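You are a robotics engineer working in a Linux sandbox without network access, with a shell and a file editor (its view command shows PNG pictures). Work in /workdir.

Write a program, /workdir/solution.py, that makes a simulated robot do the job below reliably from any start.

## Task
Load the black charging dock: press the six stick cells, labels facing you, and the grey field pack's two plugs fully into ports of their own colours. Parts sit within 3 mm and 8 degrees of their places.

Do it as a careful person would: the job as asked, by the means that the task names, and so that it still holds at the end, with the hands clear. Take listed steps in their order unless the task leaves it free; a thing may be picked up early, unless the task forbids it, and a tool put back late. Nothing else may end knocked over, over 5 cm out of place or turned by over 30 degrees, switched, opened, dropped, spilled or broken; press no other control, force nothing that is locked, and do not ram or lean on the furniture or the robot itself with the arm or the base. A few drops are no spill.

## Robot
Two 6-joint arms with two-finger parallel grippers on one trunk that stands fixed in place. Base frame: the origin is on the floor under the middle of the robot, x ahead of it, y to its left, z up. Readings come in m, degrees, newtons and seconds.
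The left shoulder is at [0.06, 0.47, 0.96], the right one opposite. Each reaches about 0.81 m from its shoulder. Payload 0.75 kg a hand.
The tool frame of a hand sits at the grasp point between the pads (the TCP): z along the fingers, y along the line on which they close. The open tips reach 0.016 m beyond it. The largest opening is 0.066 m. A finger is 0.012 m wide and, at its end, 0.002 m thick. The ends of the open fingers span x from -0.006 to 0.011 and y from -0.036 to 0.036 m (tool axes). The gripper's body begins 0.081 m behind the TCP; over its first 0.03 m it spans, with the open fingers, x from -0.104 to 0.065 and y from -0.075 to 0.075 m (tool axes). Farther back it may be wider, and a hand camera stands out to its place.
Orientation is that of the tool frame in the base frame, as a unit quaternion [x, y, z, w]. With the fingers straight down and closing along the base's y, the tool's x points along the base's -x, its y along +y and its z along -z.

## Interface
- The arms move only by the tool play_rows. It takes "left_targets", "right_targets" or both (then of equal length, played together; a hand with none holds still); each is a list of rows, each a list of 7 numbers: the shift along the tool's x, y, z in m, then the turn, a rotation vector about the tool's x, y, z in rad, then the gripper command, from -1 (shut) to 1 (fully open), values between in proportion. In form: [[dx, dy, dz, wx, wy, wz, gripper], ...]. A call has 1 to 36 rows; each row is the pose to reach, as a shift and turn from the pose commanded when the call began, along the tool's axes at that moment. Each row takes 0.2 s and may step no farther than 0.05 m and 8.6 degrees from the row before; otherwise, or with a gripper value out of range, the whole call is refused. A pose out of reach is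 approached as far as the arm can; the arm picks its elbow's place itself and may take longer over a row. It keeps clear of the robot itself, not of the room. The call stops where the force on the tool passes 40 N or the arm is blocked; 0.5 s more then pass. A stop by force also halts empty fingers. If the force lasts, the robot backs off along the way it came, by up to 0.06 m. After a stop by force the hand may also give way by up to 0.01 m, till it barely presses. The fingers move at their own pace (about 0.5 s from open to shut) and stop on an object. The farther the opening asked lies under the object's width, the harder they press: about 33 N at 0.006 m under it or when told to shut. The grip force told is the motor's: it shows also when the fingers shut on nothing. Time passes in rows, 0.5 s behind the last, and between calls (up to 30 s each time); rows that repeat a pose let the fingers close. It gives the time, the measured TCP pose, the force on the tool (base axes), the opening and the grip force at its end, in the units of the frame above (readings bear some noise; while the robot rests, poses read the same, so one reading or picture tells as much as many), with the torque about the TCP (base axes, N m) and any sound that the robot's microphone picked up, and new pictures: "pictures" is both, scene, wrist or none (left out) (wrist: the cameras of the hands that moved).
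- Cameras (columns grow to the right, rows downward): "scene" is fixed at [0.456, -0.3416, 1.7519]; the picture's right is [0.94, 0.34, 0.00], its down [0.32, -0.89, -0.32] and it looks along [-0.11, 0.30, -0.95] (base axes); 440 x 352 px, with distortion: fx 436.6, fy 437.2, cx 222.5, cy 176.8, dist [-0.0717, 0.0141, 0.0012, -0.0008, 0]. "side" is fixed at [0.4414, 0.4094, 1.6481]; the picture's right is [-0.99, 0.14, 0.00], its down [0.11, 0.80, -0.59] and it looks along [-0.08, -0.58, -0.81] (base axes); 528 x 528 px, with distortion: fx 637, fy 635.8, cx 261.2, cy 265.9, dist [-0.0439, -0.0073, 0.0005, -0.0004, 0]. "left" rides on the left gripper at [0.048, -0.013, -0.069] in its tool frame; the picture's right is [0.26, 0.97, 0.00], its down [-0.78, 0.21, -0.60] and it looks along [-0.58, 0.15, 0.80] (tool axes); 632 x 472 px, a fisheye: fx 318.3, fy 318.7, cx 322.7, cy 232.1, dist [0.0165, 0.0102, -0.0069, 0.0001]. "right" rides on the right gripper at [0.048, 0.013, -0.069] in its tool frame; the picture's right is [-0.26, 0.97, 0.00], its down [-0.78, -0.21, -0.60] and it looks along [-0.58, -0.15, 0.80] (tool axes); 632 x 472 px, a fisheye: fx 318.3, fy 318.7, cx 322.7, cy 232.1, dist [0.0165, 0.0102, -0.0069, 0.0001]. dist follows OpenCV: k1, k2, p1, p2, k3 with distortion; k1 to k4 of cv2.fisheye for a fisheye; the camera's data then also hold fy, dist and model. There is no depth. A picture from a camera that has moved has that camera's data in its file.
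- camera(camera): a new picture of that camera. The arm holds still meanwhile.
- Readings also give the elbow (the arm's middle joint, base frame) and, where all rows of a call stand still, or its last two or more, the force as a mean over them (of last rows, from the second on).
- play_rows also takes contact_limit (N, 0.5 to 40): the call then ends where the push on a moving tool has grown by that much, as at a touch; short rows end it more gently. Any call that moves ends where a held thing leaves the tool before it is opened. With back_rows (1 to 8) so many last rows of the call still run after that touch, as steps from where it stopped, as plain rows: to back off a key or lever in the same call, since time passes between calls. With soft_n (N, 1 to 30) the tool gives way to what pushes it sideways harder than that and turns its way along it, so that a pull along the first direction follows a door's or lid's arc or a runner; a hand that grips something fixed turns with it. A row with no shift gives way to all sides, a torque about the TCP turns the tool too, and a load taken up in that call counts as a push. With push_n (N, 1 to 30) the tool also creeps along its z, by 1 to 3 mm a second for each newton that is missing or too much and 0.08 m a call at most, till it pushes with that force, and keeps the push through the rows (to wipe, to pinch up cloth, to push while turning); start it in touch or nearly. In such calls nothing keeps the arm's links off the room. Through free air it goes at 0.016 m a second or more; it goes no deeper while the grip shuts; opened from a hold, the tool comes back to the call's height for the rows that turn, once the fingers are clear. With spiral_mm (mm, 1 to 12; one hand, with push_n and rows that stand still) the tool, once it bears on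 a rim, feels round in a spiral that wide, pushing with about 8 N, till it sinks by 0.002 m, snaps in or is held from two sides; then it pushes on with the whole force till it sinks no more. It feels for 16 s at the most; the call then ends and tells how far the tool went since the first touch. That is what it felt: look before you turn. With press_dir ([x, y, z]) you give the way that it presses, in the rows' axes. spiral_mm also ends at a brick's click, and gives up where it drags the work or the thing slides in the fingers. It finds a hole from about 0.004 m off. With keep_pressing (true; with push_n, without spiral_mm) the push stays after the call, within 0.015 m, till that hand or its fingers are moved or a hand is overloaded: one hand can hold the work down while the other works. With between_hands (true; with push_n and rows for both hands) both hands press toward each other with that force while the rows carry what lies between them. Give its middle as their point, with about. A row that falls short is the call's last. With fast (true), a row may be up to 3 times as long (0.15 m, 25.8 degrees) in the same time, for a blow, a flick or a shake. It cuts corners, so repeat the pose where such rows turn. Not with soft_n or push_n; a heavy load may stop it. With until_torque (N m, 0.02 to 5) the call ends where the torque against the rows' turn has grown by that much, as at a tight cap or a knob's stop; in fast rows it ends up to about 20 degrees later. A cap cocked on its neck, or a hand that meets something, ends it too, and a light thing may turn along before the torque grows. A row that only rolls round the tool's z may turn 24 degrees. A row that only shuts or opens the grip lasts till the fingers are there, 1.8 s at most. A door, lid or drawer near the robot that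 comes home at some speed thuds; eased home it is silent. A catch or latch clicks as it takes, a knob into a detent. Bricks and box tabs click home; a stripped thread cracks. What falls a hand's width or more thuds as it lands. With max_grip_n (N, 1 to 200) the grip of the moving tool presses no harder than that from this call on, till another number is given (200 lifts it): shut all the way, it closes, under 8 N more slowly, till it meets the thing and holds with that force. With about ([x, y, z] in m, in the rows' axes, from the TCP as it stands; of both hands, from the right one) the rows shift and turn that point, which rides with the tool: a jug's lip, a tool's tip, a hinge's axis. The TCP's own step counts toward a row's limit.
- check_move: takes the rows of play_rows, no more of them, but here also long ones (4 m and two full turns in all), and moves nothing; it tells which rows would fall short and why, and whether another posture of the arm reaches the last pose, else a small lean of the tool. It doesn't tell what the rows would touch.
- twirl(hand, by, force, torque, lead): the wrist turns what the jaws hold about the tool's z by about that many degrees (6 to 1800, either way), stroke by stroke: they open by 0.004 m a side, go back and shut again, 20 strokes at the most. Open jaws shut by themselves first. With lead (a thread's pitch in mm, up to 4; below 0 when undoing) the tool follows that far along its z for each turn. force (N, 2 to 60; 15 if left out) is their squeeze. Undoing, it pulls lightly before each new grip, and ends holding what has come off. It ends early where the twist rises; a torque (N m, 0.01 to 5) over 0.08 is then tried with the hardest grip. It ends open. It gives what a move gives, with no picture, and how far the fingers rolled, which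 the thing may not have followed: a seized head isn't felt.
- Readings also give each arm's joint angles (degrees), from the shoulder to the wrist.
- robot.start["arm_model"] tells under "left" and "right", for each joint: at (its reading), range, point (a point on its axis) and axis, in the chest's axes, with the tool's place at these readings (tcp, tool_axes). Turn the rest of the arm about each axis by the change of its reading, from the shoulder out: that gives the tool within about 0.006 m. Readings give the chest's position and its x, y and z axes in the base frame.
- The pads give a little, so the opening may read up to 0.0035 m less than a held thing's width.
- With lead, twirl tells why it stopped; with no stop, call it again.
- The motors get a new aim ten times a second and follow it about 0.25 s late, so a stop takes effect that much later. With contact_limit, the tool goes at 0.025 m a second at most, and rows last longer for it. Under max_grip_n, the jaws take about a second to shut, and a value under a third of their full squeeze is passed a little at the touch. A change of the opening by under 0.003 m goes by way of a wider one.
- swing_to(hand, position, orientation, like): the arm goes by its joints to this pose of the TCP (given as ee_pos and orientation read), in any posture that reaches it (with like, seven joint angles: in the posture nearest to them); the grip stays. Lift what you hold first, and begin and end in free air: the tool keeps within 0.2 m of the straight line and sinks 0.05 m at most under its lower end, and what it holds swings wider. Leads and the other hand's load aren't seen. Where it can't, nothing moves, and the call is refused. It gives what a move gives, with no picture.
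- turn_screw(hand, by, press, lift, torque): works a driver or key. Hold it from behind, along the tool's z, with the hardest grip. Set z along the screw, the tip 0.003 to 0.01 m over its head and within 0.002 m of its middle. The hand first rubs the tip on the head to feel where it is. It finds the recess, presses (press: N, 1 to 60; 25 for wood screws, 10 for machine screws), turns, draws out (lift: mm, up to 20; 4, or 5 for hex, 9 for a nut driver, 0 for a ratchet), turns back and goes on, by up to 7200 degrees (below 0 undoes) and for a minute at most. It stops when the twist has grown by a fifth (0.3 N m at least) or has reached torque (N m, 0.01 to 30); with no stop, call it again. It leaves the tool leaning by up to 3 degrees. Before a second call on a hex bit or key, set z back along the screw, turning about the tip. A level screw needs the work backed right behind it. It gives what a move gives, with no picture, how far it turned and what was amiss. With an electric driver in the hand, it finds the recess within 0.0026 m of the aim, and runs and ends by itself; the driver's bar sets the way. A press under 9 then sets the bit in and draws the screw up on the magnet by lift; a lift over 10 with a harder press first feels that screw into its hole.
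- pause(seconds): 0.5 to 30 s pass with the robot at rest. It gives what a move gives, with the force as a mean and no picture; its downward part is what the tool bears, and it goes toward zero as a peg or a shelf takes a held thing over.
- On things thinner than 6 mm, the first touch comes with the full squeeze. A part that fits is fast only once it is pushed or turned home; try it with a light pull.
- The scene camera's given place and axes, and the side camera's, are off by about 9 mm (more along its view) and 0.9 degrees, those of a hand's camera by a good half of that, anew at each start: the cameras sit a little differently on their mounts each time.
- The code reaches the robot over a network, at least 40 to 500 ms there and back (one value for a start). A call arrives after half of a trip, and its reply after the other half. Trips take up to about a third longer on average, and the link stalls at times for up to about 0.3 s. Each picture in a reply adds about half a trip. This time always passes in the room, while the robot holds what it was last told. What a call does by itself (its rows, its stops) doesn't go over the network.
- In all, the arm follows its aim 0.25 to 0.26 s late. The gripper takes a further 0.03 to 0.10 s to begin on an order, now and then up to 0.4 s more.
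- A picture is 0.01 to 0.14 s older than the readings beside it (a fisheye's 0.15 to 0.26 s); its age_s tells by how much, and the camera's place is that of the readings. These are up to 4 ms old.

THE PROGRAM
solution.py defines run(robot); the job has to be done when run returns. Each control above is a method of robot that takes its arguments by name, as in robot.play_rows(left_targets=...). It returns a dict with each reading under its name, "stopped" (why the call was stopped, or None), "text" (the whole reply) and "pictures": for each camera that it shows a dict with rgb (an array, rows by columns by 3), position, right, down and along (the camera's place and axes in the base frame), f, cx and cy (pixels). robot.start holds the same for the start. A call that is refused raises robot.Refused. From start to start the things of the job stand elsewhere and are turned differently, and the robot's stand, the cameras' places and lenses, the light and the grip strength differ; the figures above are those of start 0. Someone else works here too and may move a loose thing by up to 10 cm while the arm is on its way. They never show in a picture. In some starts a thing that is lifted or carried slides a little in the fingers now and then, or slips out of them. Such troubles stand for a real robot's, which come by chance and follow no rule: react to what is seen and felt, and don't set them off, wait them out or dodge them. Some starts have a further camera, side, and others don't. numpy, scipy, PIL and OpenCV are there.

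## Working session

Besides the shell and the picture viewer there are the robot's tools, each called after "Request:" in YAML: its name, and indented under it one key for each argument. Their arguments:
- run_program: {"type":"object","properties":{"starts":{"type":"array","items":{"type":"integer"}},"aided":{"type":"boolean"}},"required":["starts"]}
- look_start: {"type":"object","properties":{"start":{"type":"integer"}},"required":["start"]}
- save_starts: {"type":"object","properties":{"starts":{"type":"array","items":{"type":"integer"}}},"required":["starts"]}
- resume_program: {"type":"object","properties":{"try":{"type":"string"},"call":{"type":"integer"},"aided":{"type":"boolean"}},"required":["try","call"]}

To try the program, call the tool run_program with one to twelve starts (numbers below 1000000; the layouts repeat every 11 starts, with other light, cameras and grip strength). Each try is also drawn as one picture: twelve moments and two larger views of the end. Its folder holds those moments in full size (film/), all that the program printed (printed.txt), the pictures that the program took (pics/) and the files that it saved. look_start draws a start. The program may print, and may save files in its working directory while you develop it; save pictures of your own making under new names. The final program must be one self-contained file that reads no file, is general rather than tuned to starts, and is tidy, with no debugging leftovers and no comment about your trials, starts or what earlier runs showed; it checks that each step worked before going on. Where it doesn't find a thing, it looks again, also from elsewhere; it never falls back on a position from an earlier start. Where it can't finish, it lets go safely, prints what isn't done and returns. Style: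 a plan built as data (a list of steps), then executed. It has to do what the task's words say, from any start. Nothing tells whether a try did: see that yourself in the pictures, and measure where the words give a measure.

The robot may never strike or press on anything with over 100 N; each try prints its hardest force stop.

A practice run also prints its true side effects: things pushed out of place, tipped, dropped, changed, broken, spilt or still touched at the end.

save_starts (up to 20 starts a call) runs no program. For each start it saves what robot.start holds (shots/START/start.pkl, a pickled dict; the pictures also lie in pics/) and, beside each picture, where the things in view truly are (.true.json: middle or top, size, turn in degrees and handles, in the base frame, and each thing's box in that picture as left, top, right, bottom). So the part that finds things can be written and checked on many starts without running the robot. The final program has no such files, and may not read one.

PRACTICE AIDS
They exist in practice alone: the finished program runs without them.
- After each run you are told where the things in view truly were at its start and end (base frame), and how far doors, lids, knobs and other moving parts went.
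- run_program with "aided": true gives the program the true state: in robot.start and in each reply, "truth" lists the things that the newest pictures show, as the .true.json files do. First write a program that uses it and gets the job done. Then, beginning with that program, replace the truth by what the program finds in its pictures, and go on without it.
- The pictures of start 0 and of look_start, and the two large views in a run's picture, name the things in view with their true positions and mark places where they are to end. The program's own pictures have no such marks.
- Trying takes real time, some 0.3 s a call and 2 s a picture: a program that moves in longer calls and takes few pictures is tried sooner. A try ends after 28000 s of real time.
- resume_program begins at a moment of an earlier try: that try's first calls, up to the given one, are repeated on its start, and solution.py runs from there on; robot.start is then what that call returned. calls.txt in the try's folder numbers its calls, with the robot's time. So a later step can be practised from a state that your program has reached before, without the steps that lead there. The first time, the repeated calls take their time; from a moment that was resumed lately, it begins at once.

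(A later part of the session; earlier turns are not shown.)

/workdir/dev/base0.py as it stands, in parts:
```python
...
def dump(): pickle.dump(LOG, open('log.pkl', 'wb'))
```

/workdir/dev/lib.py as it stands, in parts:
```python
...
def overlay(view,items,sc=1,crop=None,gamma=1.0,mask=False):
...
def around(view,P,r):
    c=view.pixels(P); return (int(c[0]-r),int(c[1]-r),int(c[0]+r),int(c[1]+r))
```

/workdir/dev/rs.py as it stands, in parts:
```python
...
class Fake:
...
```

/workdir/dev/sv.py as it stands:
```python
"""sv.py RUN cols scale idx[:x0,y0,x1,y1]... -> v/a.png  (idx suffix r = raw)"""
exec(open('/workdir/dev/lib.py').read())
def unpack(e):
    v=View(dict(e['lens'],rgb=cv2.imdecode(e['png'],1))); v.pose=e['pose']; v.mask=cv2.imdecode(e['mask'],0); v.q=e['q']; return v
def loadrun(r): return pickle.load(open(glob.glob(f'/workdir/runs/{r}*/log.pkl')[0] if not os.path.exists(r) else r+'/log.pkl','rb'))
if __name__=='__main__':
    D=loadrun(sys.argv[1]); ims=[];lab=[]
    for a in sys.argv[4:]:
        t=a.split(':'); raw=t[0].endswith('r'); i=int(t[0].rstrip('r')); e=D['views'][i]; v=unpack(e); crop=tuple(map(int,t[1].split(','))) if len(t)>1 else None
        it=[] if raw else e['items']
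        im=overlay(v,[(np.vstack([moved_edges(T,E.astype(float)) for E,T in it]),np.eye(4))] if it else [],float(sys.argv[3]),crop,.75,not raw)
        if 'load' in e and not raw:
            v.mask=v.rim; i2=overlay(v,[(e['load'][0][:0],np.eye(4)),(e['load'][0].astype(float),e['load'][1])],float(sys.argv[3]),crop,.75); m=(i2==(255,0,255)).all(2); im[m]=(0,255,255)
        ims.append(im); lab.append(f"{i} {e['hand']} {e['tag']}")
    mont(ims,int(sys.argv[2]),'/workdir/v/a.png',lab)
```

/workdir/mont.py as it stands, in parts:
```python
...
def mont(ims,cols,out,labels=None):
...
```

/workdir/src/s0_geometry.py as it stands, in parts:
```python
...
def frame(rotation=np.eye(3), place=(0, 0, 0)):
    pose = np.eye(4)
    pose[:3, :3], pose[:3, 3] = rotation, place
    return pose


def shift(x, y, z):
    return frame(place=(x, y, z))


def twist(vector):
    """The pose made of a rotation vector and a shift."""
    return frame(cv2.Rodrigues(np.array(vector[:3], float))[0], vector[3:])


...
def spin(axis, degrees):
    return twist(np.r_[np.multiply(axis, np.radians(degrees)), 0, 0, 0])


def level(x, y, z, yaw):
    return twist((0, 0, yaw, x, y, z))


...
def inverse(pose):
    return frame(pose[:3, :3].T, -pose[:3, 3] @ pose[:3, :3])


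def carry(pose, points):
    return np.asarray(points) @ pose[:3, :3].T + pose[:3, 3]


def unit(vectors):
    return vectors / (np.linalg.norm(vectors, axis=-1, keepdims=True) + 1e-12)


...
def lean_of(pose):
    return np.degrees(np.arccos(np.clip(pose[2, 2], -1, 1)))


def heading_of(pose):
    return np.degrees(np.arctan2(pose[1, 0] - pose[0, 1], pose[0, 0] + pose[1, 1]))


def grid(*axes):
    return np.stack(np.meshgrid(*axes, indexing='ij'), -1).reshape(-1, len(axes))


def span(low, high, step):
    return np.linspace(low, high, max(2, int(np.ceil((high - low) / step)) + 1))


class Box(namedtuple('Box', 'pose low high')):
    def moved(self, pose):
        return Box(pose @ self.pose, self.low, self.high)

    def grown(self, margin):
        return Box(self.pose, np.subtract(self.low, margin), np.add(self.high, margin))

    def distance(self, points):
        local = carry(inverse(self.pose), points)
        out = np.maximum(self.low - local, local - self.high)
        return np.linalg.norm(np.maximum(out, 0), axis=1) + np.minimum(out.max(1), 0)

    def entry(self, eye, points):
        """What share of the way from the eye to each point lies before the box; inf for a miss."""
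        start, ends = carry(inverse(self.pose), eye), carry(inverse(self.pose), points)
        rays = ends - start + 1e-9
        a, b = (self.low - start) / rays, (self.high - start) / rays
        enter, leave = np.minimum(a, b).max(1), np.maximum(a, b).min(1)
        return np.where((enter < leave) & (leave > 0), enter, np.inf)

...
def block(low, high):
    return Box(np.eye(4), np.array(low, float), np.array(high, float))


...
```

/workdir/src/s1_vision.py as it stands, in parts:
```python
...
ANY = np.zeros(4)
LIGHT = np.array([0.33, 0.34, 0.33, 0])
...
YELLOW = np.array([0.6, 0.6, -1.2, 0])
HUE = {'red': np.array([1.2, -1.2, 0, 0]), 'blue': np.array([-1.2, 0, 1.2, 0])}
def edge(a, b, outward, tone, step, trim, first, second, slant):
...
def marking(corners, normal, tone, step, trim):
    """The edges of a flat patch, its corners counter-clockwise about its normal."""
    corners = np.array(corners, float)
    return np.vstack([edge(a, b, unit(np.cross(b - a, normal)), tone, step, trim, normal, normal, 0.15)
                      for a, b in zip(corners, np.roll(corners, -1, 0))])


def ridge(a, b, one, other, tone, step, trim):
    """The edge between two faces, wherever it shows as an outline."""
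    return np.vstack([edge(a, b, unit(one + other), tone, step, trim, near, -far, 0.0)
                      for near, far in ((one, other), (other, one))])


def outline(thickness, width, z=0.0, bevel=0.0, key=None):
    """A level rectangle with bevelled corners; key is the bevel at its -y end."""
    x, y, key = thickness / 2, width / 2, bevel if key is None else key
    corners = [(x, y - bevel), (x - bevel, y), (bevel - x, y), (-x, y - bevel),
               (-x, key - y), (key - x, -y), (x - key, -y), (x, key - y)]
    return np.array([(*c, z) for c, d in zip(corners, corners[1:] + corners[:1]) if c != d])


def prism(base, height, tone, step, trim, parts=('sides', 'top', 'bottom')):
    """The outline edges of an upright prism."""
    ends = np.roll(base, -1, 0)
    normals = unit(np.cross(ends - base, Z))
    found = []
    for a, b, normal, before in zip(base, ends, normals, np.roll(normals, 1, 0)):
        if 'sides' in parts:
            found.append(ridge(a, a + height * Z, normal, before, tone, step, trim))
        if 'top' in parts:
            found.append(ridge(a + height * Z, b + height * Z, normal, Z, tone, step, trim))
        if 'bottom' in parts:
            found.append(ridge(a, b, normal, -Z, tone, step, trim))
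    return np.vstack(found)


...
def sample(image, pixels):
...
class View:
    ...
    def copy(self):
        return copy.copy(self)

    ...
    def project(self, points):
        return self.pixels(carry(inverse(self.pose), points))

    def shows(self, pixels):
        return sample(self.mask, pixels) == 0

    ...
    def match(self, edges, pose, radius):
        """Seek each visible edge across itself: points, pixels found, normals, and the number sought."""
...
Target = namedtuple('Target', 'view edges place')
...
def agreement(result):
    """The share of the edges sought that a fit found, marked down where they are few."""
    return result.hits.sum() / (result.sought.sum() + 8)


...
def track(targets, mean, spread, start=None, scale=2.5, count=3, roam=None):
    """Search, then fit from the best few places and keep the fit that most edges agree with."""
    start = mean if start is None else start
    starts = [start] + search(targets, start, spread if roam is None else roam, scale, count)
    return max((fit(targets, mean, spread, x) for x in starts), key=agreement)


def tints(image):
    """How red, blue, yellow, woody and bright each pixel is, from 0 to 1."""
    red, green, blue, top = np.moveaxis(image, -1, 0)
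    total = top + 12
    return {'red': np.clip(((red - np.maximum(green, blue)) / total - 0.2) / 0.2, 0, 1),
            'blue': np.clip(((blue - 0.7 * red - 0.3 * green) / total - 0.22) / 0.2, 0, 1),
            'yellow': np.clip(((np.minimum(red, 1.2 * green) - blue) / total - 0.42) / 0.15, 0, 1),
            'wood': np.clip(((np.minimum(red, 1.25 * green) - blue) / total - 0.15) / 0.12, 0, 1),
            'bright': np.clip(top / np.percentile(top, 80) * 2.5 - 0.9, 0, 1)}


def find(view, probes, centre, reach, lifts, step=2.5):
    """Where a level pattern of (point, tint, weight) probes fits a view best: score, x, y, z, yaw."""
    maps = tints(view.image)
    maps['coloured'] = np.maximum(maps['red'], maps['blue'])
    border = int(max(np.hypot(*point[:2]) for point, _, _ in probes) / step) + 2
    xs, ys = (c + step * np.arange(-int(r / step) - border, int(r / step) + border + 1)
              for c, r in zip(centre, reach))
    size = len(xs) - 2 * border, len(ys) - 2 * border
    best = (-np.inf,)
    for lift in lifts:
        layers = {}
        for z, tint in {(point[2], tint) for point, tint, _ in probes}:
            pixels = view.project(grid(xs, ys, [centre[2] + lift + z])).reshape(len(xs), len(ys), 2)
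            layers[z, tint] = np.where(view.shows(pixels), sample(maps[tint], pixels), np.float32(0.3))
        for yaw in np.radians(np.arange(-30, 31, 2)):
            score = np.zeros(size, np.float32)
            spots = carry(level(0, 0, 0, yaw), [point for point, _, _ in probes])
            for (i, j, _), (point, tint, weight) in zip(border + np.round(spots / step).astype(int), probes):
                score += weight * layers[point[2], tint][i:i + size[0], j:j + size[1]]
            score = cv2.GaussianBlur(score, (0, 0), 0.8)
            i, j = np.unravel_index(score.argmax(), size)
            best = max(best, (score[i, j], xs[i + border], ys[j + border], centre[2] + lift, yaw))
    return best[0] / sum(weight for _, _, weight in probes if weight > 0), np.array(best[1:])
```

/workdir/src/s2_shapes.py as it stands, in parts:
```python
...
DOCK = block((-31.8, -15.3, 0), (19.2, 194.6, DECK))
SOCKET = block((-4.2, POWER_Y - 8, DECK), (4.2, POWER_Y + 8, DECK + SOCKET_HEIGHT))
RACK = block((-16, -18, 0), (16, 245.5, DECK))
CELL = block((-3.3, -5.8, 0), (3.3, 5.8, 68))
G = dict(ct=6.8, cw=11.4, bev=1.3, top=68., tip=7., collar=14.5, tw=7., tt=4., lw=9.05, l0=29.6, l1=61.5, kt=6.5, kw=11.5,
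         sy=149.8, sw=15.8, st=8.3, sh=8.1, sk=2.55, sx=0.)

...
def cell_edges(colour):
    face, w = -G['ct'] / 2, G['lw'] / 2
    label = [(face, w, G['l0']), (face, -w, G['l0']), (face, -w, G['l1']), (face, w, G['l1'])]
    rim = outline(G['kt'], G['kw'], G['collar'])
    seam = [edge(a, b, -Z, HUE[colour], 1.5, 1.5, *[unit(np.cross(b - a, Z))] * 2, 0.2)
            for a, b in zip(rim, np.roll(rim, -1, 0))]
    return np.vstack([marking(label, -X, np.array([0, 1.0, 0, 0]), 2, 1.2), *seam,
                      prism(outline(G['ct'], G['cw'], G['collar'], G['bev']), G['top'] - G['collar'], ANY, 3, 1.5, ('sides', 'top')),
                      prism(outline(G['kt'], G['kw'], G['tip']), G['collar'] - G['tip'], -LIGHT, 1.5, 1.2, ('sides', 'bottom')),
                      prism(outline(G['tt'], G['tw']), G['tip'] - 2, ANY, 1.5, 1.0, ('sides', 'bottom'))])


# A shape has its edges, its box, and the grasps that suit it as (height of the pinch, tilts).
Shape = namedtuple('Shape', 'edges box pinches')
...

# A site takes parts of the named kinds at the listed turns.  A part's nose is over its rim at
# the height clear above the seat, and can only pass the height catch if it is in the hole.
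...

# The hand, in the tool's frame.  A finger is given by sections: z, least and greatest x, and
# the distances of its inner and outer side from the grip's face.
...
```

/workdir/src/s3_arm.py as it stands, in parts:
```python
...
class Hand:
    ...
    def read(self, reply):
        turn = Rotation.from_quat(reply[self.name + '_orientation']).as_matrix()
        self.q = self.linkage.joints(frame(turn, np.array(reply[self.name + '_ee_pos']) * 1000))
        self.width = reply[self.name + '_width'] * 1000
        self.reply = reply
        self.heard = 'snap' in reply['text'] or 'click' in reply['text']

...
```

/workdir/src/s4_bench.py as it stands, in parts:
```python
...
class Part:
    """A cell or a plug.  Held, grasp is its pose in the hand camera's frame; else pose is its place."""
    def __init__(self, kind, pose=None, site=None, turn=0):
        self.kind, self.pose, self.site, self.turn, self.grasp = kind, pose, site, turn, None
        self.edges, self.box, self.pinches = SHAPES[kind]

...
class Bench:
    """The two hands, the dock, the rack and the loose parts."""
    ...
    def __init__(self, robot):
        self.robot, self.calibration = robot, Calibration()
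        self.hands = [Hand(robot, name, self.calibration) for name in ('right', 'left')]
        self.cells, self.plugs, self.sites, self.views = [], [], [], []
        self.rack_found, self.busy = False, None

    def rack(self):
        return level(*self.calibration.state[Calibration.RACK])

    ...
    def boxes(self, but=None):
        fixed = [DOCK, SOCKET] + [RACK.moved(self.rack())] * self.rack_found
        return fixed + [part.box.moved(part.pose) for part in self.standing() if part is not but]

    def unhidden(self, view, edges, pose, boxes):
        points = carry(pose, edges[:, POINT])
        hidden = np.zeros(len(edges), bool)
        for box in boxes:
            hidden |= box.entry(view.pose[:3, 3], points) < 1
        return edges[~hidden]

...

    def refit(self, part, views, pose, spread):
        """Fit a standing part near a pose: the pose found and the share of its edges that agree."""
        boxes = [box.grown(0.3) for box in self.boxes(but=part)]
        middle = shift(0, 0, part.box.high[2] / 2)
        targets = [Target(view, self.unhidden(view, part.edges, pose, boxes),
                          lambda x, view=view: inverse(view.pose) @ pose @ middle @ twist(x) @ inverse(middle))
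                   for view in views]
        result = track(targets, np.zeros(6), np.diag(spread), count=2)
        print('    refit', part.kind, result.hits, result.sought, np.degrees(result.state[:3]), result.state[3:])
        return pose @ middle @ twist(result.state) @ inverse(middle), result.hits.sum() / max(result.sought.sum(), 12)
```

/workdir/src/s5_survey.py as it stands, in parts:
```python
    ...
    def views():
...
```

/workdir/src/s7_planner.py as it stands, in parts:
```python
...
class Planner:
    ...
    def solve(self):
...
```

View /workdir/v/a.png

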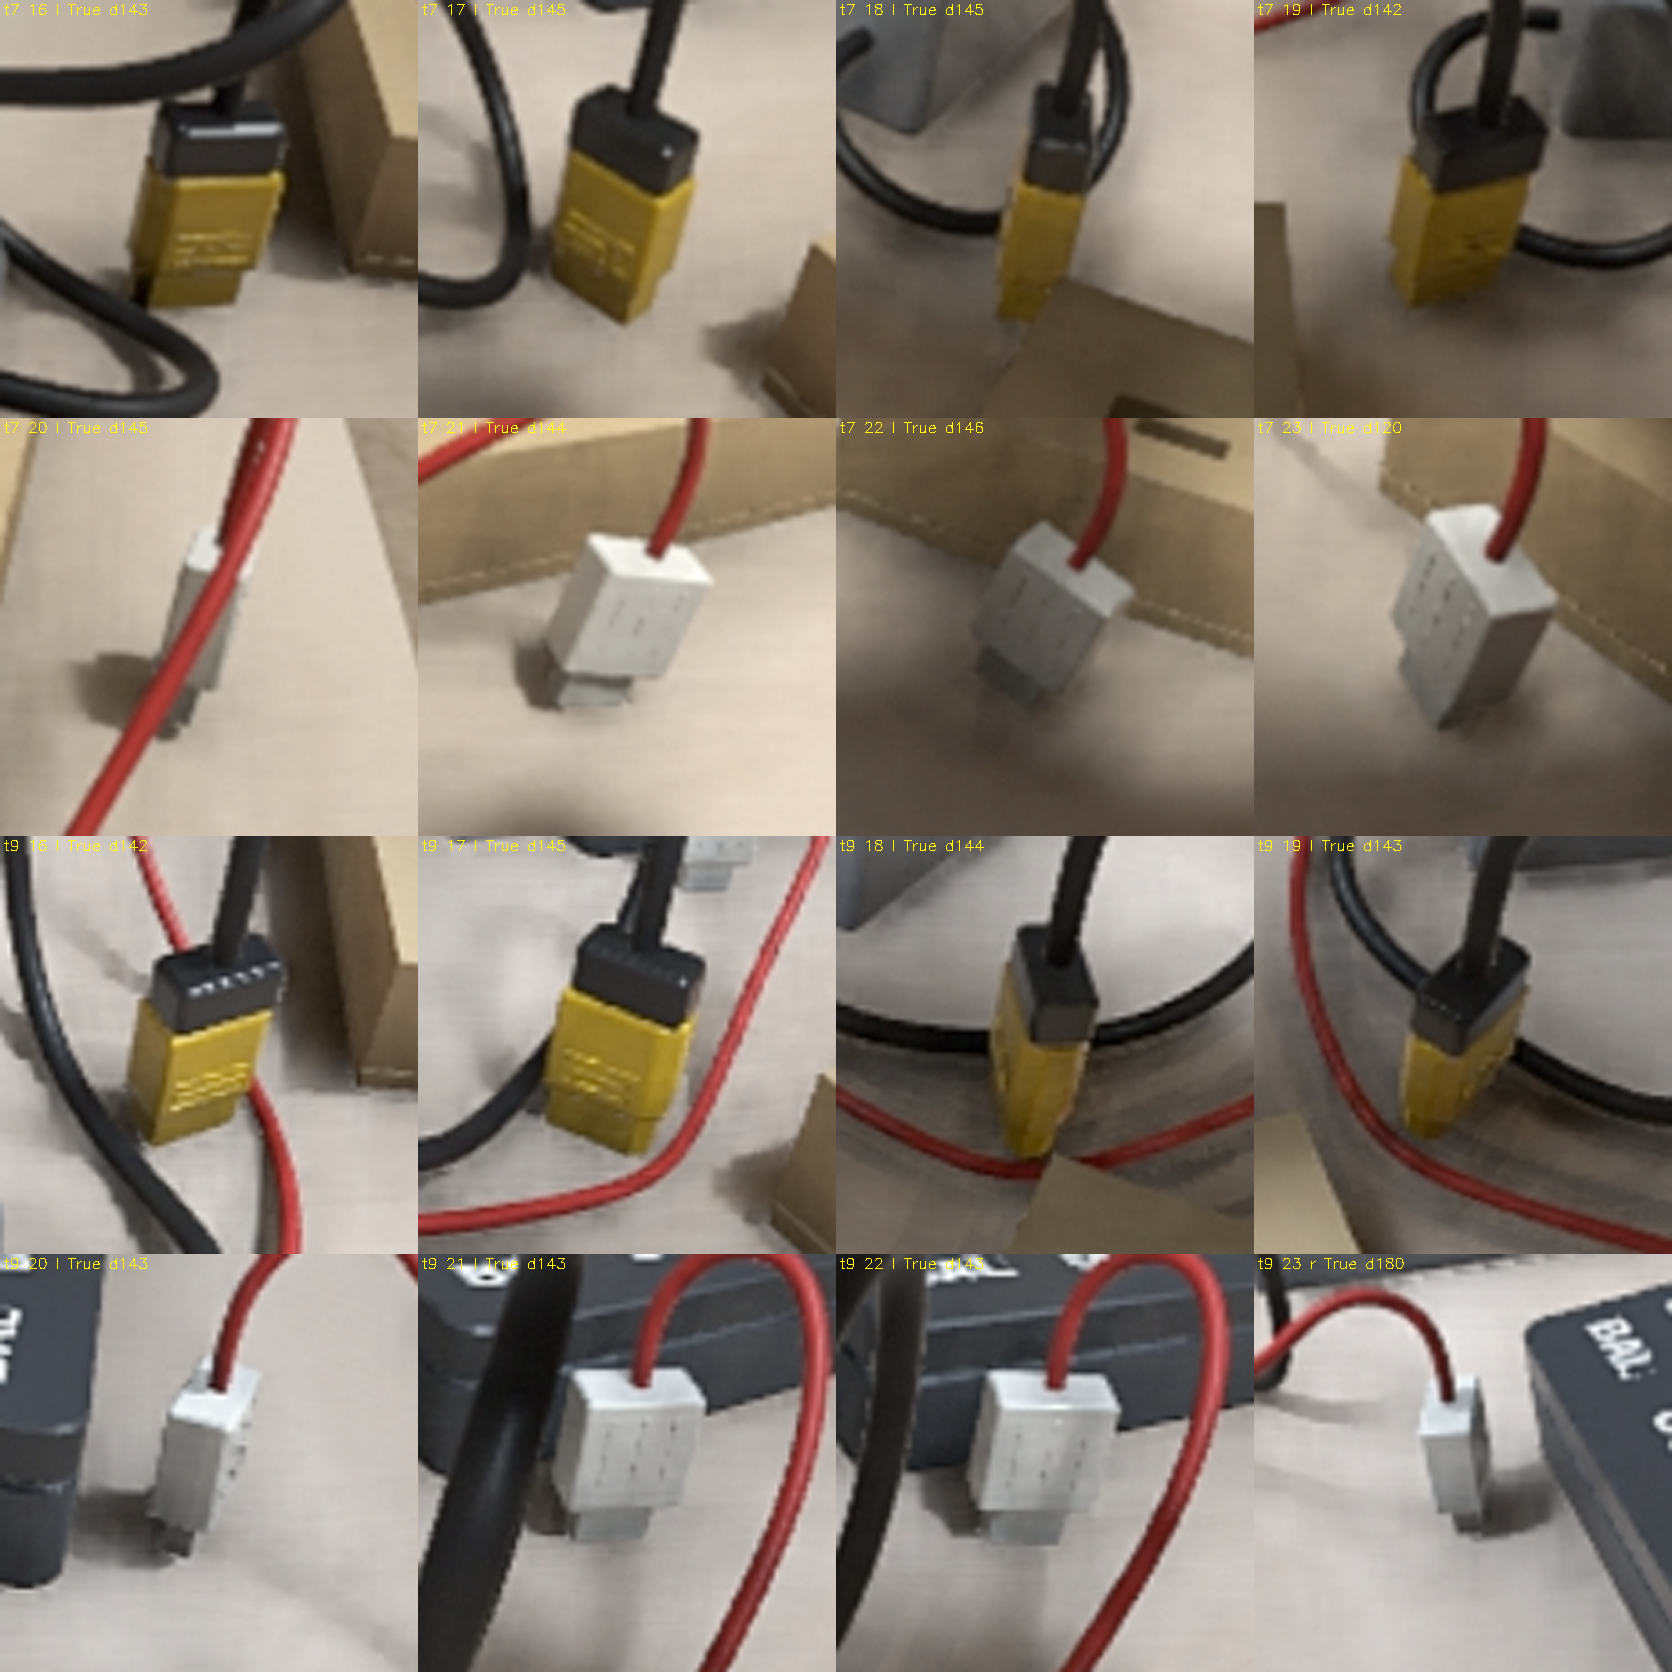

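```bash
cd /workdir
python3 - <<'EOF'
def sub(f,a,b):
    s=open(f).read(); assert s.count(a)==1,(f,a,s.count(a)); open(f,'w').write(s.replace(a,b))
sub('src/s1_vision.py','''def ridge(a, b, one, other, tone, step, trim):
    """The edge between two faces, wherever it shows as an outline."""
    return np.vstack([edge(a, b, unit(one + other), tone, step, trim, near, -far, 0.0)
                      for near, far in ((one, other), (other, one))])
''','''def ridge(a, b, one, other, tone, step, trim, crease):
    """The edge between two faces, wherever it shows as an outline or, if wanted, as a crease."""
    sights = [(one, -other), (other, -one)] + [(one, other)] * crease
    return np.vstack([edge(a, b, unit(one + other) if k < 2 else other - one, tone if k < 2 else ANY, step, trim, *normals, 0.0)
                      for k, normals in enumerate(sights)])


def seam(corners, tone, step):
    """The line round a prism below which it has a tone."""
    return np.vstack([edge(a, b, Z, tone, step, 1.2, *[unit(np.cross(b - a, Z))] * 2, 0.2)
                      for a, b in zip(corners, np.roll(corners, -1, 0))])
''')
sub('src/s1_vision.py',"""def prism(base, height, tone, step, trim, parts=('sides', 'top', 'bottom')):
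    \"\"\"The outline edges of an upright prism.\"\"\"
""","""def prism(base, height, tone, step, trim, parts=('sides', 'top', 'bottom'), creases=False):
    \"\"\"The edges of an upright prism.\"\"\"
""")
s=open('src/s1_vision.py').read()
s=s.replace("normal, before, tone, step, trim))","normal, before, tone, step, trim, creases))").replace("normal, Z, tone, step, trim))","normal, Z, tone, step, trim, creases))").replace("normal, -Z, tone, step, trim))","normal, -Z, tone, step, trim, False))")
s=s.replace("""    total = top + 12
    return {""","""    total, light = top + 12, top / np.percentile(top, 80)
    return {""").replace("""            'bright': np.clip(top / np.percentile(top, 80) * 2.5 - 0.9, 0, 1)}""","""            'bright': np.clip(light * 2.5 - 0.9, 0, 1),
            'dark': np.clip(3 - light * 7, 0, 1) * np.clip(2 - (top - image[..., :3].min(-1)) / total * 6, 0, 1)}""")
s=s.replace("def find(view, probes, centre, reach, lifts, step=2.5):","def find(view, probes, centre, reach, lifts, step=2.5, yaws=range(-30, 31, 2)):").replace("np.radians(np.arange(-30, 31, 2))","np.radians(yaws)")
open('src/s1_vision.py','w').write(s)

s=open('src/s2_shapes.py').read()
s=s.replace("sk=2.55, sx=0.)","""sk=2.55, sx=0.,
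         pnt=6.5, pnw=13.5, pnk=2.0, pnl=7.5, pbt=8., pbw=15.6, pbk=2.4, pbz=23., pct=7.4, pcw=14.5, pcz=29., pr=1.75,
         bnt=4., bnw=10., bnl=6., bbt=7.5, bbw=15., bbz=22., br=1., lx=42., ly=18., kx=68., ky=22., kz=28.)
POWER_PLUG = block((-4, -7.8, 0), (4, 7.8, 29))
BALANCE_PLUG = block((-3.8, -7.5, 0), (3.8, 7.5, 22))
PACK = block((-68, -22, 0), (68, 22, 28))""")
a=s.index("    rim = outline(G['kt']"); b=s.index("                      prism(outline(G['ct']")
s=s[:a]+"""    return np.vstack([marking(label, -X, np.array([0, 1.0, 0, 0]), 2, 1.2),
                      seam(outline(G['kt'], G['kw'], G['collar']), -HUE[colour], 1.5),
"""+s[b:]
a=s.index("# A shape has its edges"); b=s.index("# A site takes")
s=s[:a]+'''def lead_edges(radius, z, tone):
    return prism(outline(2 * radius, 2 * radius, z, 0.6 * radius), 4.5, tone, 1.2, 1.0, ('sides',))


def power_plug_edges():
    body = outline(G['pbt'], G['pbw'], G['pnl'], 0, G['pbk'])
    return np.vstack([prism(outline(G['pnt'], G['pnw'], 0, 0, G['pnk']), G['pnl'] - 1, YELLOW, 1.2, 0.8, ('sides', 'bottom')),
                      prism(body, G['pbz'] - G['pnl'], YELLOW, 1.5, 1.0, ('sides',)),
                      seam(outline(G['pct'], G['pcw'], G['pbz']), YELLOW, 2),
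                      prism(outline(G['pct'], G['pcw'], G['pbz'], 0.6), G['pcz'] - G['pbz'], -LIGHT, 2.5, 1.2, ('sides', 'top')),
                      lead_edges(G['pr'], G['pcz'] + 3, -LIGHT)])


def balance_plug_edges():
    return np.vstack([prism(outline(G['bnt'], G['bnw']), G['bnl'] - 2, ANY, 1.2, 0.8, ('sides', 'bottom')),
                      prism(outline(G['bbt'], G['bbw'], G['bnl']), G['bbz'] - G['bnl'], ANY, 1.8, 1.2, creases=True),
                      lead_edges(G['br'], G['bbz'], HUE['red'])])


def pack_edges():
    return np.vstack([prism(outline(2 * G['ky'], 2 * G['kx']), G['kz'], ANY, 6, 3),
                      marking(outline(2 * G['ly'], 2 * G['lx'], G['kz']), Z, -LIGHT, 6, 2)])


# A shape has its edges, its box, the grasps that suit it as (height of the pinch, its depth along
# the fingers, tilts), and probes along its axis as (tint, weight, heights), the first a sure one.
Shape = namedtuple('Shape', 'edges box pinches probes')
SHAPES = {colour: Shape(cell_edges(colour), CELL, [(50, range(30, 61, 5))],
                        [(colour, 1, (22, 18, 26, 64)), (colour, 0.4, (35, 45, 55)), (colour, -1, (9, 75)), ('dark', 1, (10,))])
          for colour in HUE}
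SHAPES['yellow'] = Shape(power_plug_edges(), POWER_PLUG, [(20, range(0, 61, 5))],
                         [('yellow', 1, (12, 3, 7, 17)), ('dark', 1, (25, 28, 32)), ('yellow', -0.7, (-6, 26)), ('red', -1, (26, 32))])
SHAPES['white'] = Shape(balance_plug_edges(), BALANCE_PLUG, [(17, range(0, 61, 5))],
                        [('red', 1, (24, 23, 26, 28)), ('red', -1, (19.5, 17, 13, 9)), ('dark', -0.4, (17, 13, 9)), ('wood', -0.3, (17, 13, 9))])

'''+s[b:]
s=s.replace('''# The hand, in the tool''','''def pack_probes():
    return ([((x, y, 28), 'dark', 1.0) for x in (-14, 0, 14) for y in (-38, 38)]
            + [((x, y, 28), 'dark', 0.5) for x in (-15, 15) for y in (-20, 0, 20)]
            + [((x, y, 28), 'yellow', 0.7) for x in (-6, 6) for y in range(-28, 29, 8)]
            + [((x, y, 28), tint, -0.5) for x in (-14, 0, 14) for y in (-62, -50, 50, 62) for tint in ('dark', 'wood', 'coloured')])


# The hand, in the tool''')
s=s.replace("PACK = block((-68, -22, 0), (68, 22, 28))","PACK = block((-22, -68, 0), (22, 68, 28))")
open('src/s2_shapes.py','w').write(s)
sub('src/s4_bench.py',"self.edges, self.box, self.pinches = SHAPES[kind]","self.edges, self.box, self.pinches, self.probes = SHAPES[kind]")
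s=open('src/s4_bench.py').read()
a=s.index("    def refit(")
s=s[:a]+'''    def refit(self, part, views, pose, spread, count=2):
        """Fit a standing part near a pose: the pose found and the share of its edges that agree."""
        boxes = [box.grown(0.3) for box in self.boxes(but=part)]
        middle = shift(0, 0, part.box.high[2] / 2)
        aim_error = 0.003 if len(views) > 1 else 1e-5
        targets = [Target(view, self.unhidden(view, part.edges, pose, boxes),
                          lambda x, k=k, seen=inverse(view.pose) @ pose @ middle:
                          twist((*x[6 + 2 * k:8 + 2 * k], 0, 0, 0, 0)) @ seen @ twist(x[:6]) @ inverse(middle))
                   for k, view in enumerate(views)]
        spread = np.diag(np.r_[spread, [aim_error] * 2 * len(views)])
        result = track(targets, np.zeros(len(spread)), spread, count=count, roam=spread[:, :6])
        self.last = targets, result
        return pose @ middle @ twist(result.state[:6]) @ inverse(middle), agreement(result)
'''
s=s.replace("""        fixed = [DOCK, SOCKET] + [RACK.moved(self.rack())] * self.rack_found
""","""        fixed = [DOCK, SOCKET] + [RACK.moved(self.rack())] * self.rack_found
        fixed += [] if self.pack is None else [PACK.moved(self.pack)]
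""").replace("self.rack_found, self.busy = False, None","self.rack_found, self.pack, self.busy = False, None, None")
open('src/s4_bench.py','w').write(s)
EOF
cat > src/s6_loose.py <<'EOF'


# ---------------------------------------------------------------- finding loose things

def find_pack(bench, views):
    """Fit the field pack, by its dark label with yellow print."""
    edges, best = pack_edges(), (0.5, bench.pack)
    for view in views:
        _, place = find(view, pack_probes(), (-20, 300, 0), (150, 150), [0], 3.0, range(0, 180, 4))
        targets = [Target(other, edges, lambda x, other=other: inverse(other.pose) @ level(*x)) for other in views]
        result = track(targets, place, np.diag([4, 4, 0.7, 0.06]))
        print('    pack', _, place, result.state, agreement(result))
        best = max(best, (agreement(result), level(*result.state)), key=lambda found: found[0])
    bench.pack = best[1]


def likely_axes(bench, part, views, middle, reach):
    """Poses, all but their roll, at which the tints along a part's axis show in the views."""
    maps, boxes = [tints(view.image) for view in views], bench.boxes(but=part)

    def share(points, tint, weights):
        total = count = 0
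        for view, tinted, weight in zip(views, maps, weights):
            pixels = view.project(points)
            shown = view.shows(pixels) * weight
            total, count = total + shown * sample(tinted[tint], pixels), count + shown
        return total / np.maximum(count, 2.5)

    def rate(seeds, axes):
        weights = [np.min([box.entry(view.pose[:3, 3], seeds) for box in boxes], 0) > 1 for view in views]
        return sum(weight * share(seeds + (z - height) * axes, tint, weights) for tint, weight, zs in part.probes for z in zs)

    tint, _, (height, *_) = part.probes[0]
    seeds = grid(*[span(c - reach, c + reach, 2) for c in middle[:2]], span(-20, 52, 2))
    seeds = seeds[share(seeds, tint, [1] * len(views)) > 0.4]
    seeds = seeds[np.min([box.distance(seeds) for box in boxes], 0) > 2]
    if not len(seeds):
        return []
    chance = np.random.default_rng(0)
    seeds, axes = seeds[chance.integers(len(seeds), size=60000)], unit(chance.normal((0, 0, 0.7), size=(60000, 3)))
    for scatter in (1, 0.6, 0.3, 0):
        order, kept = np.argsort(-rate(seeds, axes)), []
        while len(order) and len(kept) < (24 if scatter else 4):
            kept.append(order[0])
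            apart = np.linalg.norm(seeds[order] - seeds[order[0]], axis=1) + 12 * np.linalg.norm(axes[order] - axes[order[0]], axis=1)
            order = order[apart > 8]
        seeds, axes = (np.repeat(rows[kept], 400 if scatter else 1, 0) for rows in (seeds, axes))
        seeds = seeds + chance.normal(0, 1.5 * scatter, seeds.shape)
        axes = unit(axes + chance.normal(0, 0.2 * scatter, axes.shape))
    scores = rate(seeds, axes) / sum(weight * len(zs) for _, weight, zs in part.probes if weight > 0)
    print('    axes', scores, seeds[0], axes[0])
    return [(score, frame(Rotation.align_vectors([axis], [Z])[0].as_matrix(), seed - height * axis))
            for score, seed, axis in zip(scores, seeds, axes) if score > max(0.25, scores[0] - 0.2)]


def locate(bench, part, views, middle, reach):
    """The pose at which a loose part fits the views best, and how well."""
    best = None, 0.0
    for score, guess in likely_axes(bench, part, views, middle, reach):
        fits = [bench.refit(part, views, guess @ spin(Z, roll), (0.1, 0.1, 0.2, 1.2, 1.2, 1.5), 1) for roll in range(0, 360, 45)]
        pose, _ = max(fits, key=lambda found: found[1])
        fits = [bench.refit(part, views, pose @ spin(Z, roll), (0.06, 0.06, 0.1, 0.7, 0.7, 0.7)) for roll in (0, 180)]
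        print('    fit', round(score, 2), [round(f[1], 2) for f in fits], pose[:3, 3])
        best = max(best, *fits, key=lambda found: found[1])
    return best
EOF
cat > dev/lp.py <<'EOF'
"""locate plugs offline in run 009"""
exec(open('/workdir/dev/rs.py').read().split("if __name__")[0])
def setup(r):
    D=loadrun(r); n=int(r.split('start')[1]); b=Bench(Fake(n%11)); b.calibration.state=D['views'][-1]['state']; b.rack_found=True
    for i in range(6):
        b.cells.append(Part('red', b.rack() @ shift(0, i * 32, 4))); b.cells[-1].box = block((-6, -6, 0), (6, 6, 68))
    V={}
    for e in D['views']:
        v=unpack(e); v.locked=e['ok']; V.setdefault(e['tag'],[]).append(v)
    T={t['name']:t for n,tr in D['truths'] for t in tr}
    return D,b,V,T
def err(part,pose,t,O):
    c=carry(pose,(0,0,part.box.high[2]/2)); yaw=np.degrees(np.arctan2(-pose[1,1],-pose[0,1]))
    m=360 if part.kind=='yellow' else 180
    return f"dpos {c-(np.array(t['centre'])*1000-O)} dyaw {(yaw-t['yaw']+m/2)%m-m/2:.0f} tilt {lean_of(pose):.0f}/{t.get('tilt')}"
if __name__=='__main__':
    import builtins; verbose=sys.argv[1]=='v'
    def print(*a):
        if verbose or not str(a[0]).startswith(' '): builtins.print(*a)
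    out=[]
    for r in sys.argv[2:]:
        D,b,V,T=setup(r); t0=time.time()
        find_pack(b,V['over'])
        print(r,'pack',None if b.pack is None else (b.pack[:2,3]-(np.array(T['field pack']['centre'])*1000-D['O'])[:2],round((heading_of(b.pack)-T['field pack']['yaw'])%180-90)),round(time.time()-t0))
        for kind,name in(('yellow','field pack plug'),('white','balance plug')):
            p=Part(kind); t0=time.time()
            pose,sh=locate(b,p,V['over'],(-130,230),170)
            print(kind,'over',round(sh,2),pose is not None and err(p,pose,T[name],D['O']),round(time.time()-t0))
            t0=time.time(); pose,sh=locate(b,p,V[name],np.array(T[name]['centre'])*1000-D['O'],30)
            print(kind,'near',round(sh,2),pose is not None and err(p,pose,T[name],D['O']),round(time.time()-t0))
            out.append((r,kind,pose,b.pack))
    pickle.dump(out,open(f'v/lp_{sys.argv[2][-1]}.pkl','wb'))
EOF
python3 dev/lp.py v 009_start7 2>&1 | cut -c1-170
```

```text
Traceback (most recent call last):
  File "/workdir/dev/lp.py", line 2, in <module>
    exec(open('/workdir/dev/rs.py').read().split("if __name__")[0])
    ~~~~^^^^^^^^^^^^^^^^^^^^^^^^^^^^^^^^^^^^^^^^^^^^^^^^^^^^^^^^^^^
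  File "<string>", line 2
    exec(open('/workdir/dev/sv.py').read().split("
                                                 ^
SyntaxError: unterminated string literal (detected at line 2)
```

```bash
cd /workdir && sed -i 's/\.split("if __name__")\[0\]/.split("\\nif __name__")[0]/' dev/*.py && python3 dev/lp.py v 009_start7 2>&1 | cut -c1-170
```

```text
    pack 0.47042945 [ -5.   285.     0.     1.54] [ -3.07 283.72  -2.82   1.51] 0.5912408759124088
    pack 0.49179807 [ -8.   291.     0.     1.26] [ -3.09 283.72  -2.83   1.51] 0.5912408759124088
    pack 0.3478452 [  4.   150.     0.     1.61] [  7.08 151.19  -0.32   1.59] 0.24644549763033174
    pack 0.35231805 [-14.   150.     0.     1.47] [-12.19 153.57   0.71   1.52] 0.20140515222482436
009_start7 pack (array([ 2.93, -0.28]), 0) 1
    axes [1.   0.98 0.96 0.95] [-100.66  239.27    9.64] [0.01 0.03 1.  ]
    fit 1.0 [np.float64(0.69), np.float64(0.6)] [-96.68 239.99  -1.49]
    fit 0.98 [np.float64(0.5), np.float64(0.42)] [  1.05 143.49  26.99]
    fit 0.96 [np.float64(0.69), np.float64(0.64)] [ -6.18 149.68  36.5 ]
    fit 0.95 [np.float64(0.45), np.float64(0.44)] [  4.35 153.18  27.93]
yellow over 0.69 dpos [ 92.32 -85.47   8.36] dyaw 105 tilt 159/0 7
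    axes [0.99 0.98 0.96 0.91] [-98.43 240.61   9.02] [0.27 0.16 0.95]
    fit 0.99 [np.float64(0.6), np.float64(0.45)] [-96.1  240.38  -2.21]
    fit 0.98 [np.float64(0.6), np.float64(0.46)] [-95.82 240.39  -2.3 ]
    fit 0.96 [np.float64(0.6), np.float64(0.46)] [-96.01 240.22  -2.18]
    fit 0.91 [np.float64(0.6), np.float64(0.46)] [-96.43 239.64  -1.64]
yellow near 0.6 dpos [ 0.82  0.28 -1.68] dyaw 0 tilt 1/0 13
    axes [0.99 0.99 0.99 0.98] [  7.09 118.65  23.52] [-0.57  0.08 -0.82]
    fit 0.99 [np.float64(0.38), np.float64(0.38)] [ 25.29 120.45  44.32]
    fit 0.99 [np.float64(0.59), np.float64(0.59)] [-29.29 121.08  23.95]
    fit 0.99 [np.float64(0.31), np.float64(0.32)] [ 31.74 115.5   27.3 ]
    fit 0.98 [np.float64(0.64), np.float64(0.66)] [-25.27 108.33  16.01]
white over 0.66 dpos [160.23 -72.21   6.5 ] dyaw 69 tilt 77/13 5
    axes [1.   1.   0.99 0.98] [-179.14  186.11   43.76] [-0.18 -0.26 -0.95]
    fit 1.0 [np.float64(0.31), np.float64(0.31)] [-175.25  192.27   69.65]
    fit 1.0 [np.float64(0.31), np.float64(0.32)] [-179.07  172.14   54.08]
    fit 0.99 [np.float64(0.37), np.float64(0.38)] [-179.16  209.48   65.22]
    fit 0.98 [np.float64(0.66), np.float64(0.66)] [-175.84  190.68   -0.09]
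white near 0.66 dpos [ 0.74  0.39 -1.41] dyaw -0 tilt 12/13 12
```

```bash
cd /workdir && cat > dev/m3.py <<'EOF'
exec(open('/workdir/dev/lp.py').read().split("\nif __name__")[0])
def bundle2(groups,keys,edges_of,radii,prior=1.,zsd=1.):
    # groups: [pose, [views], floor]; shared pose per group, small aim error per view
    aims=[[np.zeros(2) for v in g[1]] for g in groups]; G0=np.array([G[k] for k in keys]); n=len(keys)
    for r in radii:
        E=edges_of(); dE=[]
        for k in keys:
            G[k]+=1e-4; E2=edges_of(); dE.append((E2[:,:3]-E[:,:3])/1e-4 if len(E2)==len(E) else 0*E[:,:3]); G[k]-=1e-4
        tree=cKDTree(E[:,:3]); N=n+sum(6+2*len(g[1]) for g in groups); H=np.zeros((N,N)); b=np.zeros(N); es=[]; o=n; tot=0
        for g,aim in zip(groups,aims):
            for j,view in enumerate(g[1]):
                T=twist((*aim[j],0,0,0,0))@inverse(view.pose)@g[0]; P,f,nn,s=view.match(E,T,r); tot+=s
                if not len(P): continue
                idx=tree.query(P)[1]; res=lambda P,T:((view.pixels(carry(T,P))-f)*nn).sum(1)
                e=res(P,T); J=np.zeros((len(e),N))
                for i in range(n): J[:,i]=(res(P+dE[i][idx]*.01,T)-e)/.01
                for i in range(6): J[:,o+i]=(res(P,T@twist(np.eye(6)[i]*1e-5))-e)/1e-5
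                for i in range(2): J[:,o+6+2*j+i]=(res(P,twist(np.eye(6)[i]*1e-5)@T)-e)/1e-5
                W=1/((.2*r)**2+e*e); H+=J.T@(J*W[:,None]); b+=J.T@(W*e); es.append(e)
            for j in range(len(g[1])):
                for i in range(2): k=o+6+2*j+i; H[k,k]+=1/.002**2; b[k]+=aim[j][i]/.002**2
            H[o:o+6,o:o+6]+=np.diag(1/np.array([.1]*3+[2]*3)**2); o+=6+2*len(g[1])
        H[:n,:n]+=np.eye(n)*prior; b[:n]+=prior*(np.array([G[k] for k in keys])-G0)
        d=-np.linalg.solve(H,b); o=n
        for i,k in enumerate(keys): G[k]+=d[i]
        for g,aim in zip(groups,aims):
            g[0]=g[0]@twist(d[o:o+6])
            for j in range(len(g[1])): aim[j]=aim[j]+d[o+6+2*j:o+8+2*j]
            o+=6+2*len(g[1])
    e=np.abs(np.concatenate(es)); print('med',np.median(e).round(2),'hits',((e<.9).sum()/tot).round(2),{k:round(float(G[k]),2) for k in keys})
    return aims
if __name__=='__main__':
    S=[setup(f'009_start{n}') for n in (4,6,7,9,8)]; ims=[]
    for kind,name,keys,eo in(('yellow','field pack plug','pnt pnw pnk pnl pbt pbw pbk pbz pct pcw pcz pr',power_plug_edges),('white','balance plug','bnt bnw bnl bbt bbw bbz br',balance_plug_edges),(None,'field pack','lx ly kx ky kz',pack_edges)):
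        groups=[]
        for D,b,V,T in S:
            t=T[name]; h={'yellow':14.5,'white':11,None:14}[kind]
            pose=shift(*(np.array(t['centre'])*1000-D['O']))@spin(Z,t['yaw']+90)@shift(0,0,-h)
            if kind is None: groups.append([pose,V['over']]); continue
            if t.get('tilt',0)>20: continue
            vs=[v for v in V[name] if v.locked]
            pose,sh=b.refit(Part(kind),vs,pose,(.1,.1,.05,1,1,1),3); groups.append([pose,vs])
        aims=bundle2(groups,keys.split(),eo,[7]*4*(kind is None)+[5]*5+[3]*6+[2]*8)
        print([g[0][2,3].round(1) for g in groups])
        for g,aim in list(zip(groups,aims))[2:4]:
            for v,a in list(zip(g[1],aim))[1:3 if kind else 2]:
                T=twist((*a,0,0,0,0))@inverse(v.pose)@g[0]
                ims.append(overlay(v,[(eo(),T)],4 if kind else 2,around(v,carry(T,(0,0,14)),45 if kind else 90),.8)[::-1,::-1].copy())
    mont(ims,5,'v/a.png')
EOF
python3 dev/m3.py
```

```text
med 0.25 hits 0.8 {'pnt': 6.04, 'pnw': 13.71, 'pnk': 1.58, 'pnl': 7.5, 'pbt': 8.02, 'pbw': 15.53, 'pbk': 2.16, 'pbz': 21.06, 'pct': 7.22, 'pcw': 14.21, 'pcz': 27.3, 'pr': 1.67}
[np.float64(-0.0), np.float64(-0.2), np.float64(-0.3), np.float64(-0.2)]
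med 0.33 hits 0.75 {'bnt': 3.65, 'bnw': 10.0, 'bnl': 6.79, 'bbt': 7.64, 'bbw': 14.61, 'bbz': 22.02, 'br': 0.92}
[np.float64(-0.7), np.float64(-0.3), np.float64(-0.2), np.float64(-0.7), np.float64(0.5)]
med 0.18 hits 0.87 {'lx': 40.12, 'ly': 16.78, 'kx': 67.09, 'ky': 21.09, 'kz': 27.34}
[np.float64(-0.6), np.float64(-0.5), np.float64(-0.4), np.float64(-0.8), np.float64(-0.3)]
```

View /workdir/v/a.png

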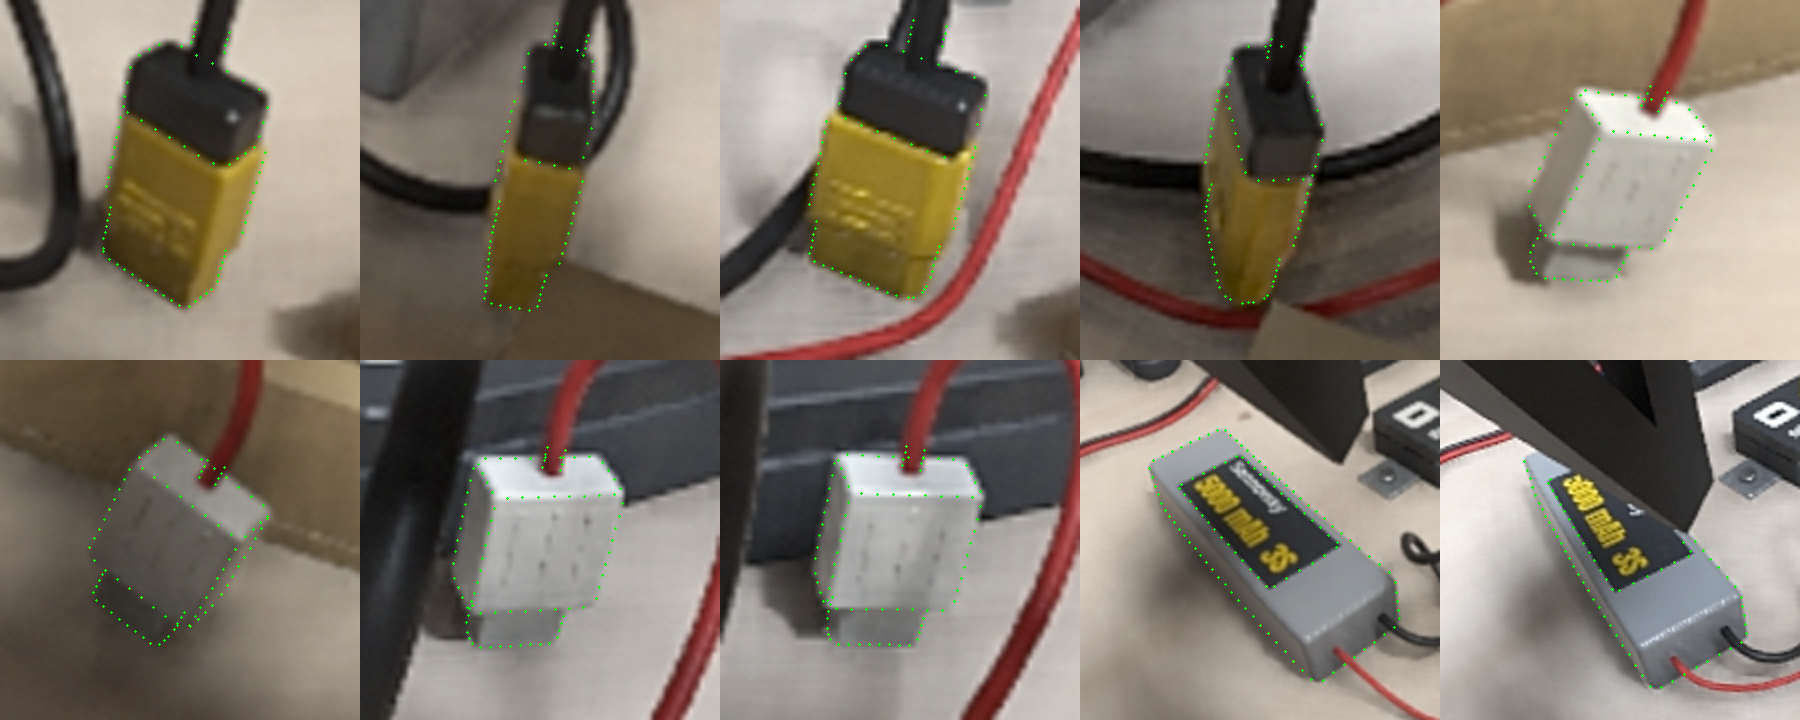

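```bash
cd /workdir && python3 - <<'EOF'
s=open('src/s2_shapes.py').read()
a=s.index("         pnt="); b=s.index("POWER_PLUG")
s=s[:a]+"""         pnt=6.1, pnw=13.6, pnk=1.6, pnl=7.5, pbt=8., pbw=15.5, pbk=2.2, pbz=21.1, pct=7.2, pcw=14.2, pcz=27.4, pr=1.7,
         bnt=3.8, bnw=10., bnl=6.8, bbt=7.6, bbw=14.6, bbz=21.8, br=0.95, lx=40.1, ly=16.8, kx=67.1, ky=21.1, kz=27.)
"""+s[b:]
s=s.replace("(4, 7.8, 29))","(4, 7.8, 27.5))").replace("block((-3.8, -7.5, 0), (3.8, 7.5, 22))","block((-3.8, -7.3, 0), (3.8, 7.3, 22))")
open('src/s2_shapes.py','w').write(s)
EOF
cat > /tmp/c.py <<'EOF'
exec(open('/workdir/dev/lp.py').read().split("\nif __name__")[0])
ims=[]
for n in (1,2,4,6,7,8,9):
    D,b,V,T=setup(f'009_start{n}'); p=np.array(T['balance plug']['centre'])*1000-D['O']
    row=[]
    for v in (V['over'][0],V['over'][1],V['over'][2],V['balance plug'][2]):
        im=cv2.GaussianBlur(v.image,(0,0),0.8); c=(im[...,0]-im[...,2])/(im[...,3]+12); light=im[...,3]/np.percentile(im[...,3],80)
        pts=grid(np.arange(-200,0,10),np.arange(150,400,10),[0]); px=v.project(pts); px=px[v.shows(px)]
        ref=np.median(sample(c,px)); 
        x0,y0,x1,y1=around(v,carry(inverse(v.pose),p),32)
        g=np.clip(128+(ref-c)*800,0,255).astype(np.uint8); w=v.copy(); w.image=np.dstack([g]*4).astype(np.float32)
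        ims+= [overlay(v,[],2.6,(x0,y0,x1,y1))[::-1,::-1].copy(),overlay(w,[],2.6,(x0,y0,x1,y1))[::-1,::-1].copy()]
mont(ims,8,'v/a.png')
EOF
python3 /tmp/c.py
```

```text
(no output)
```

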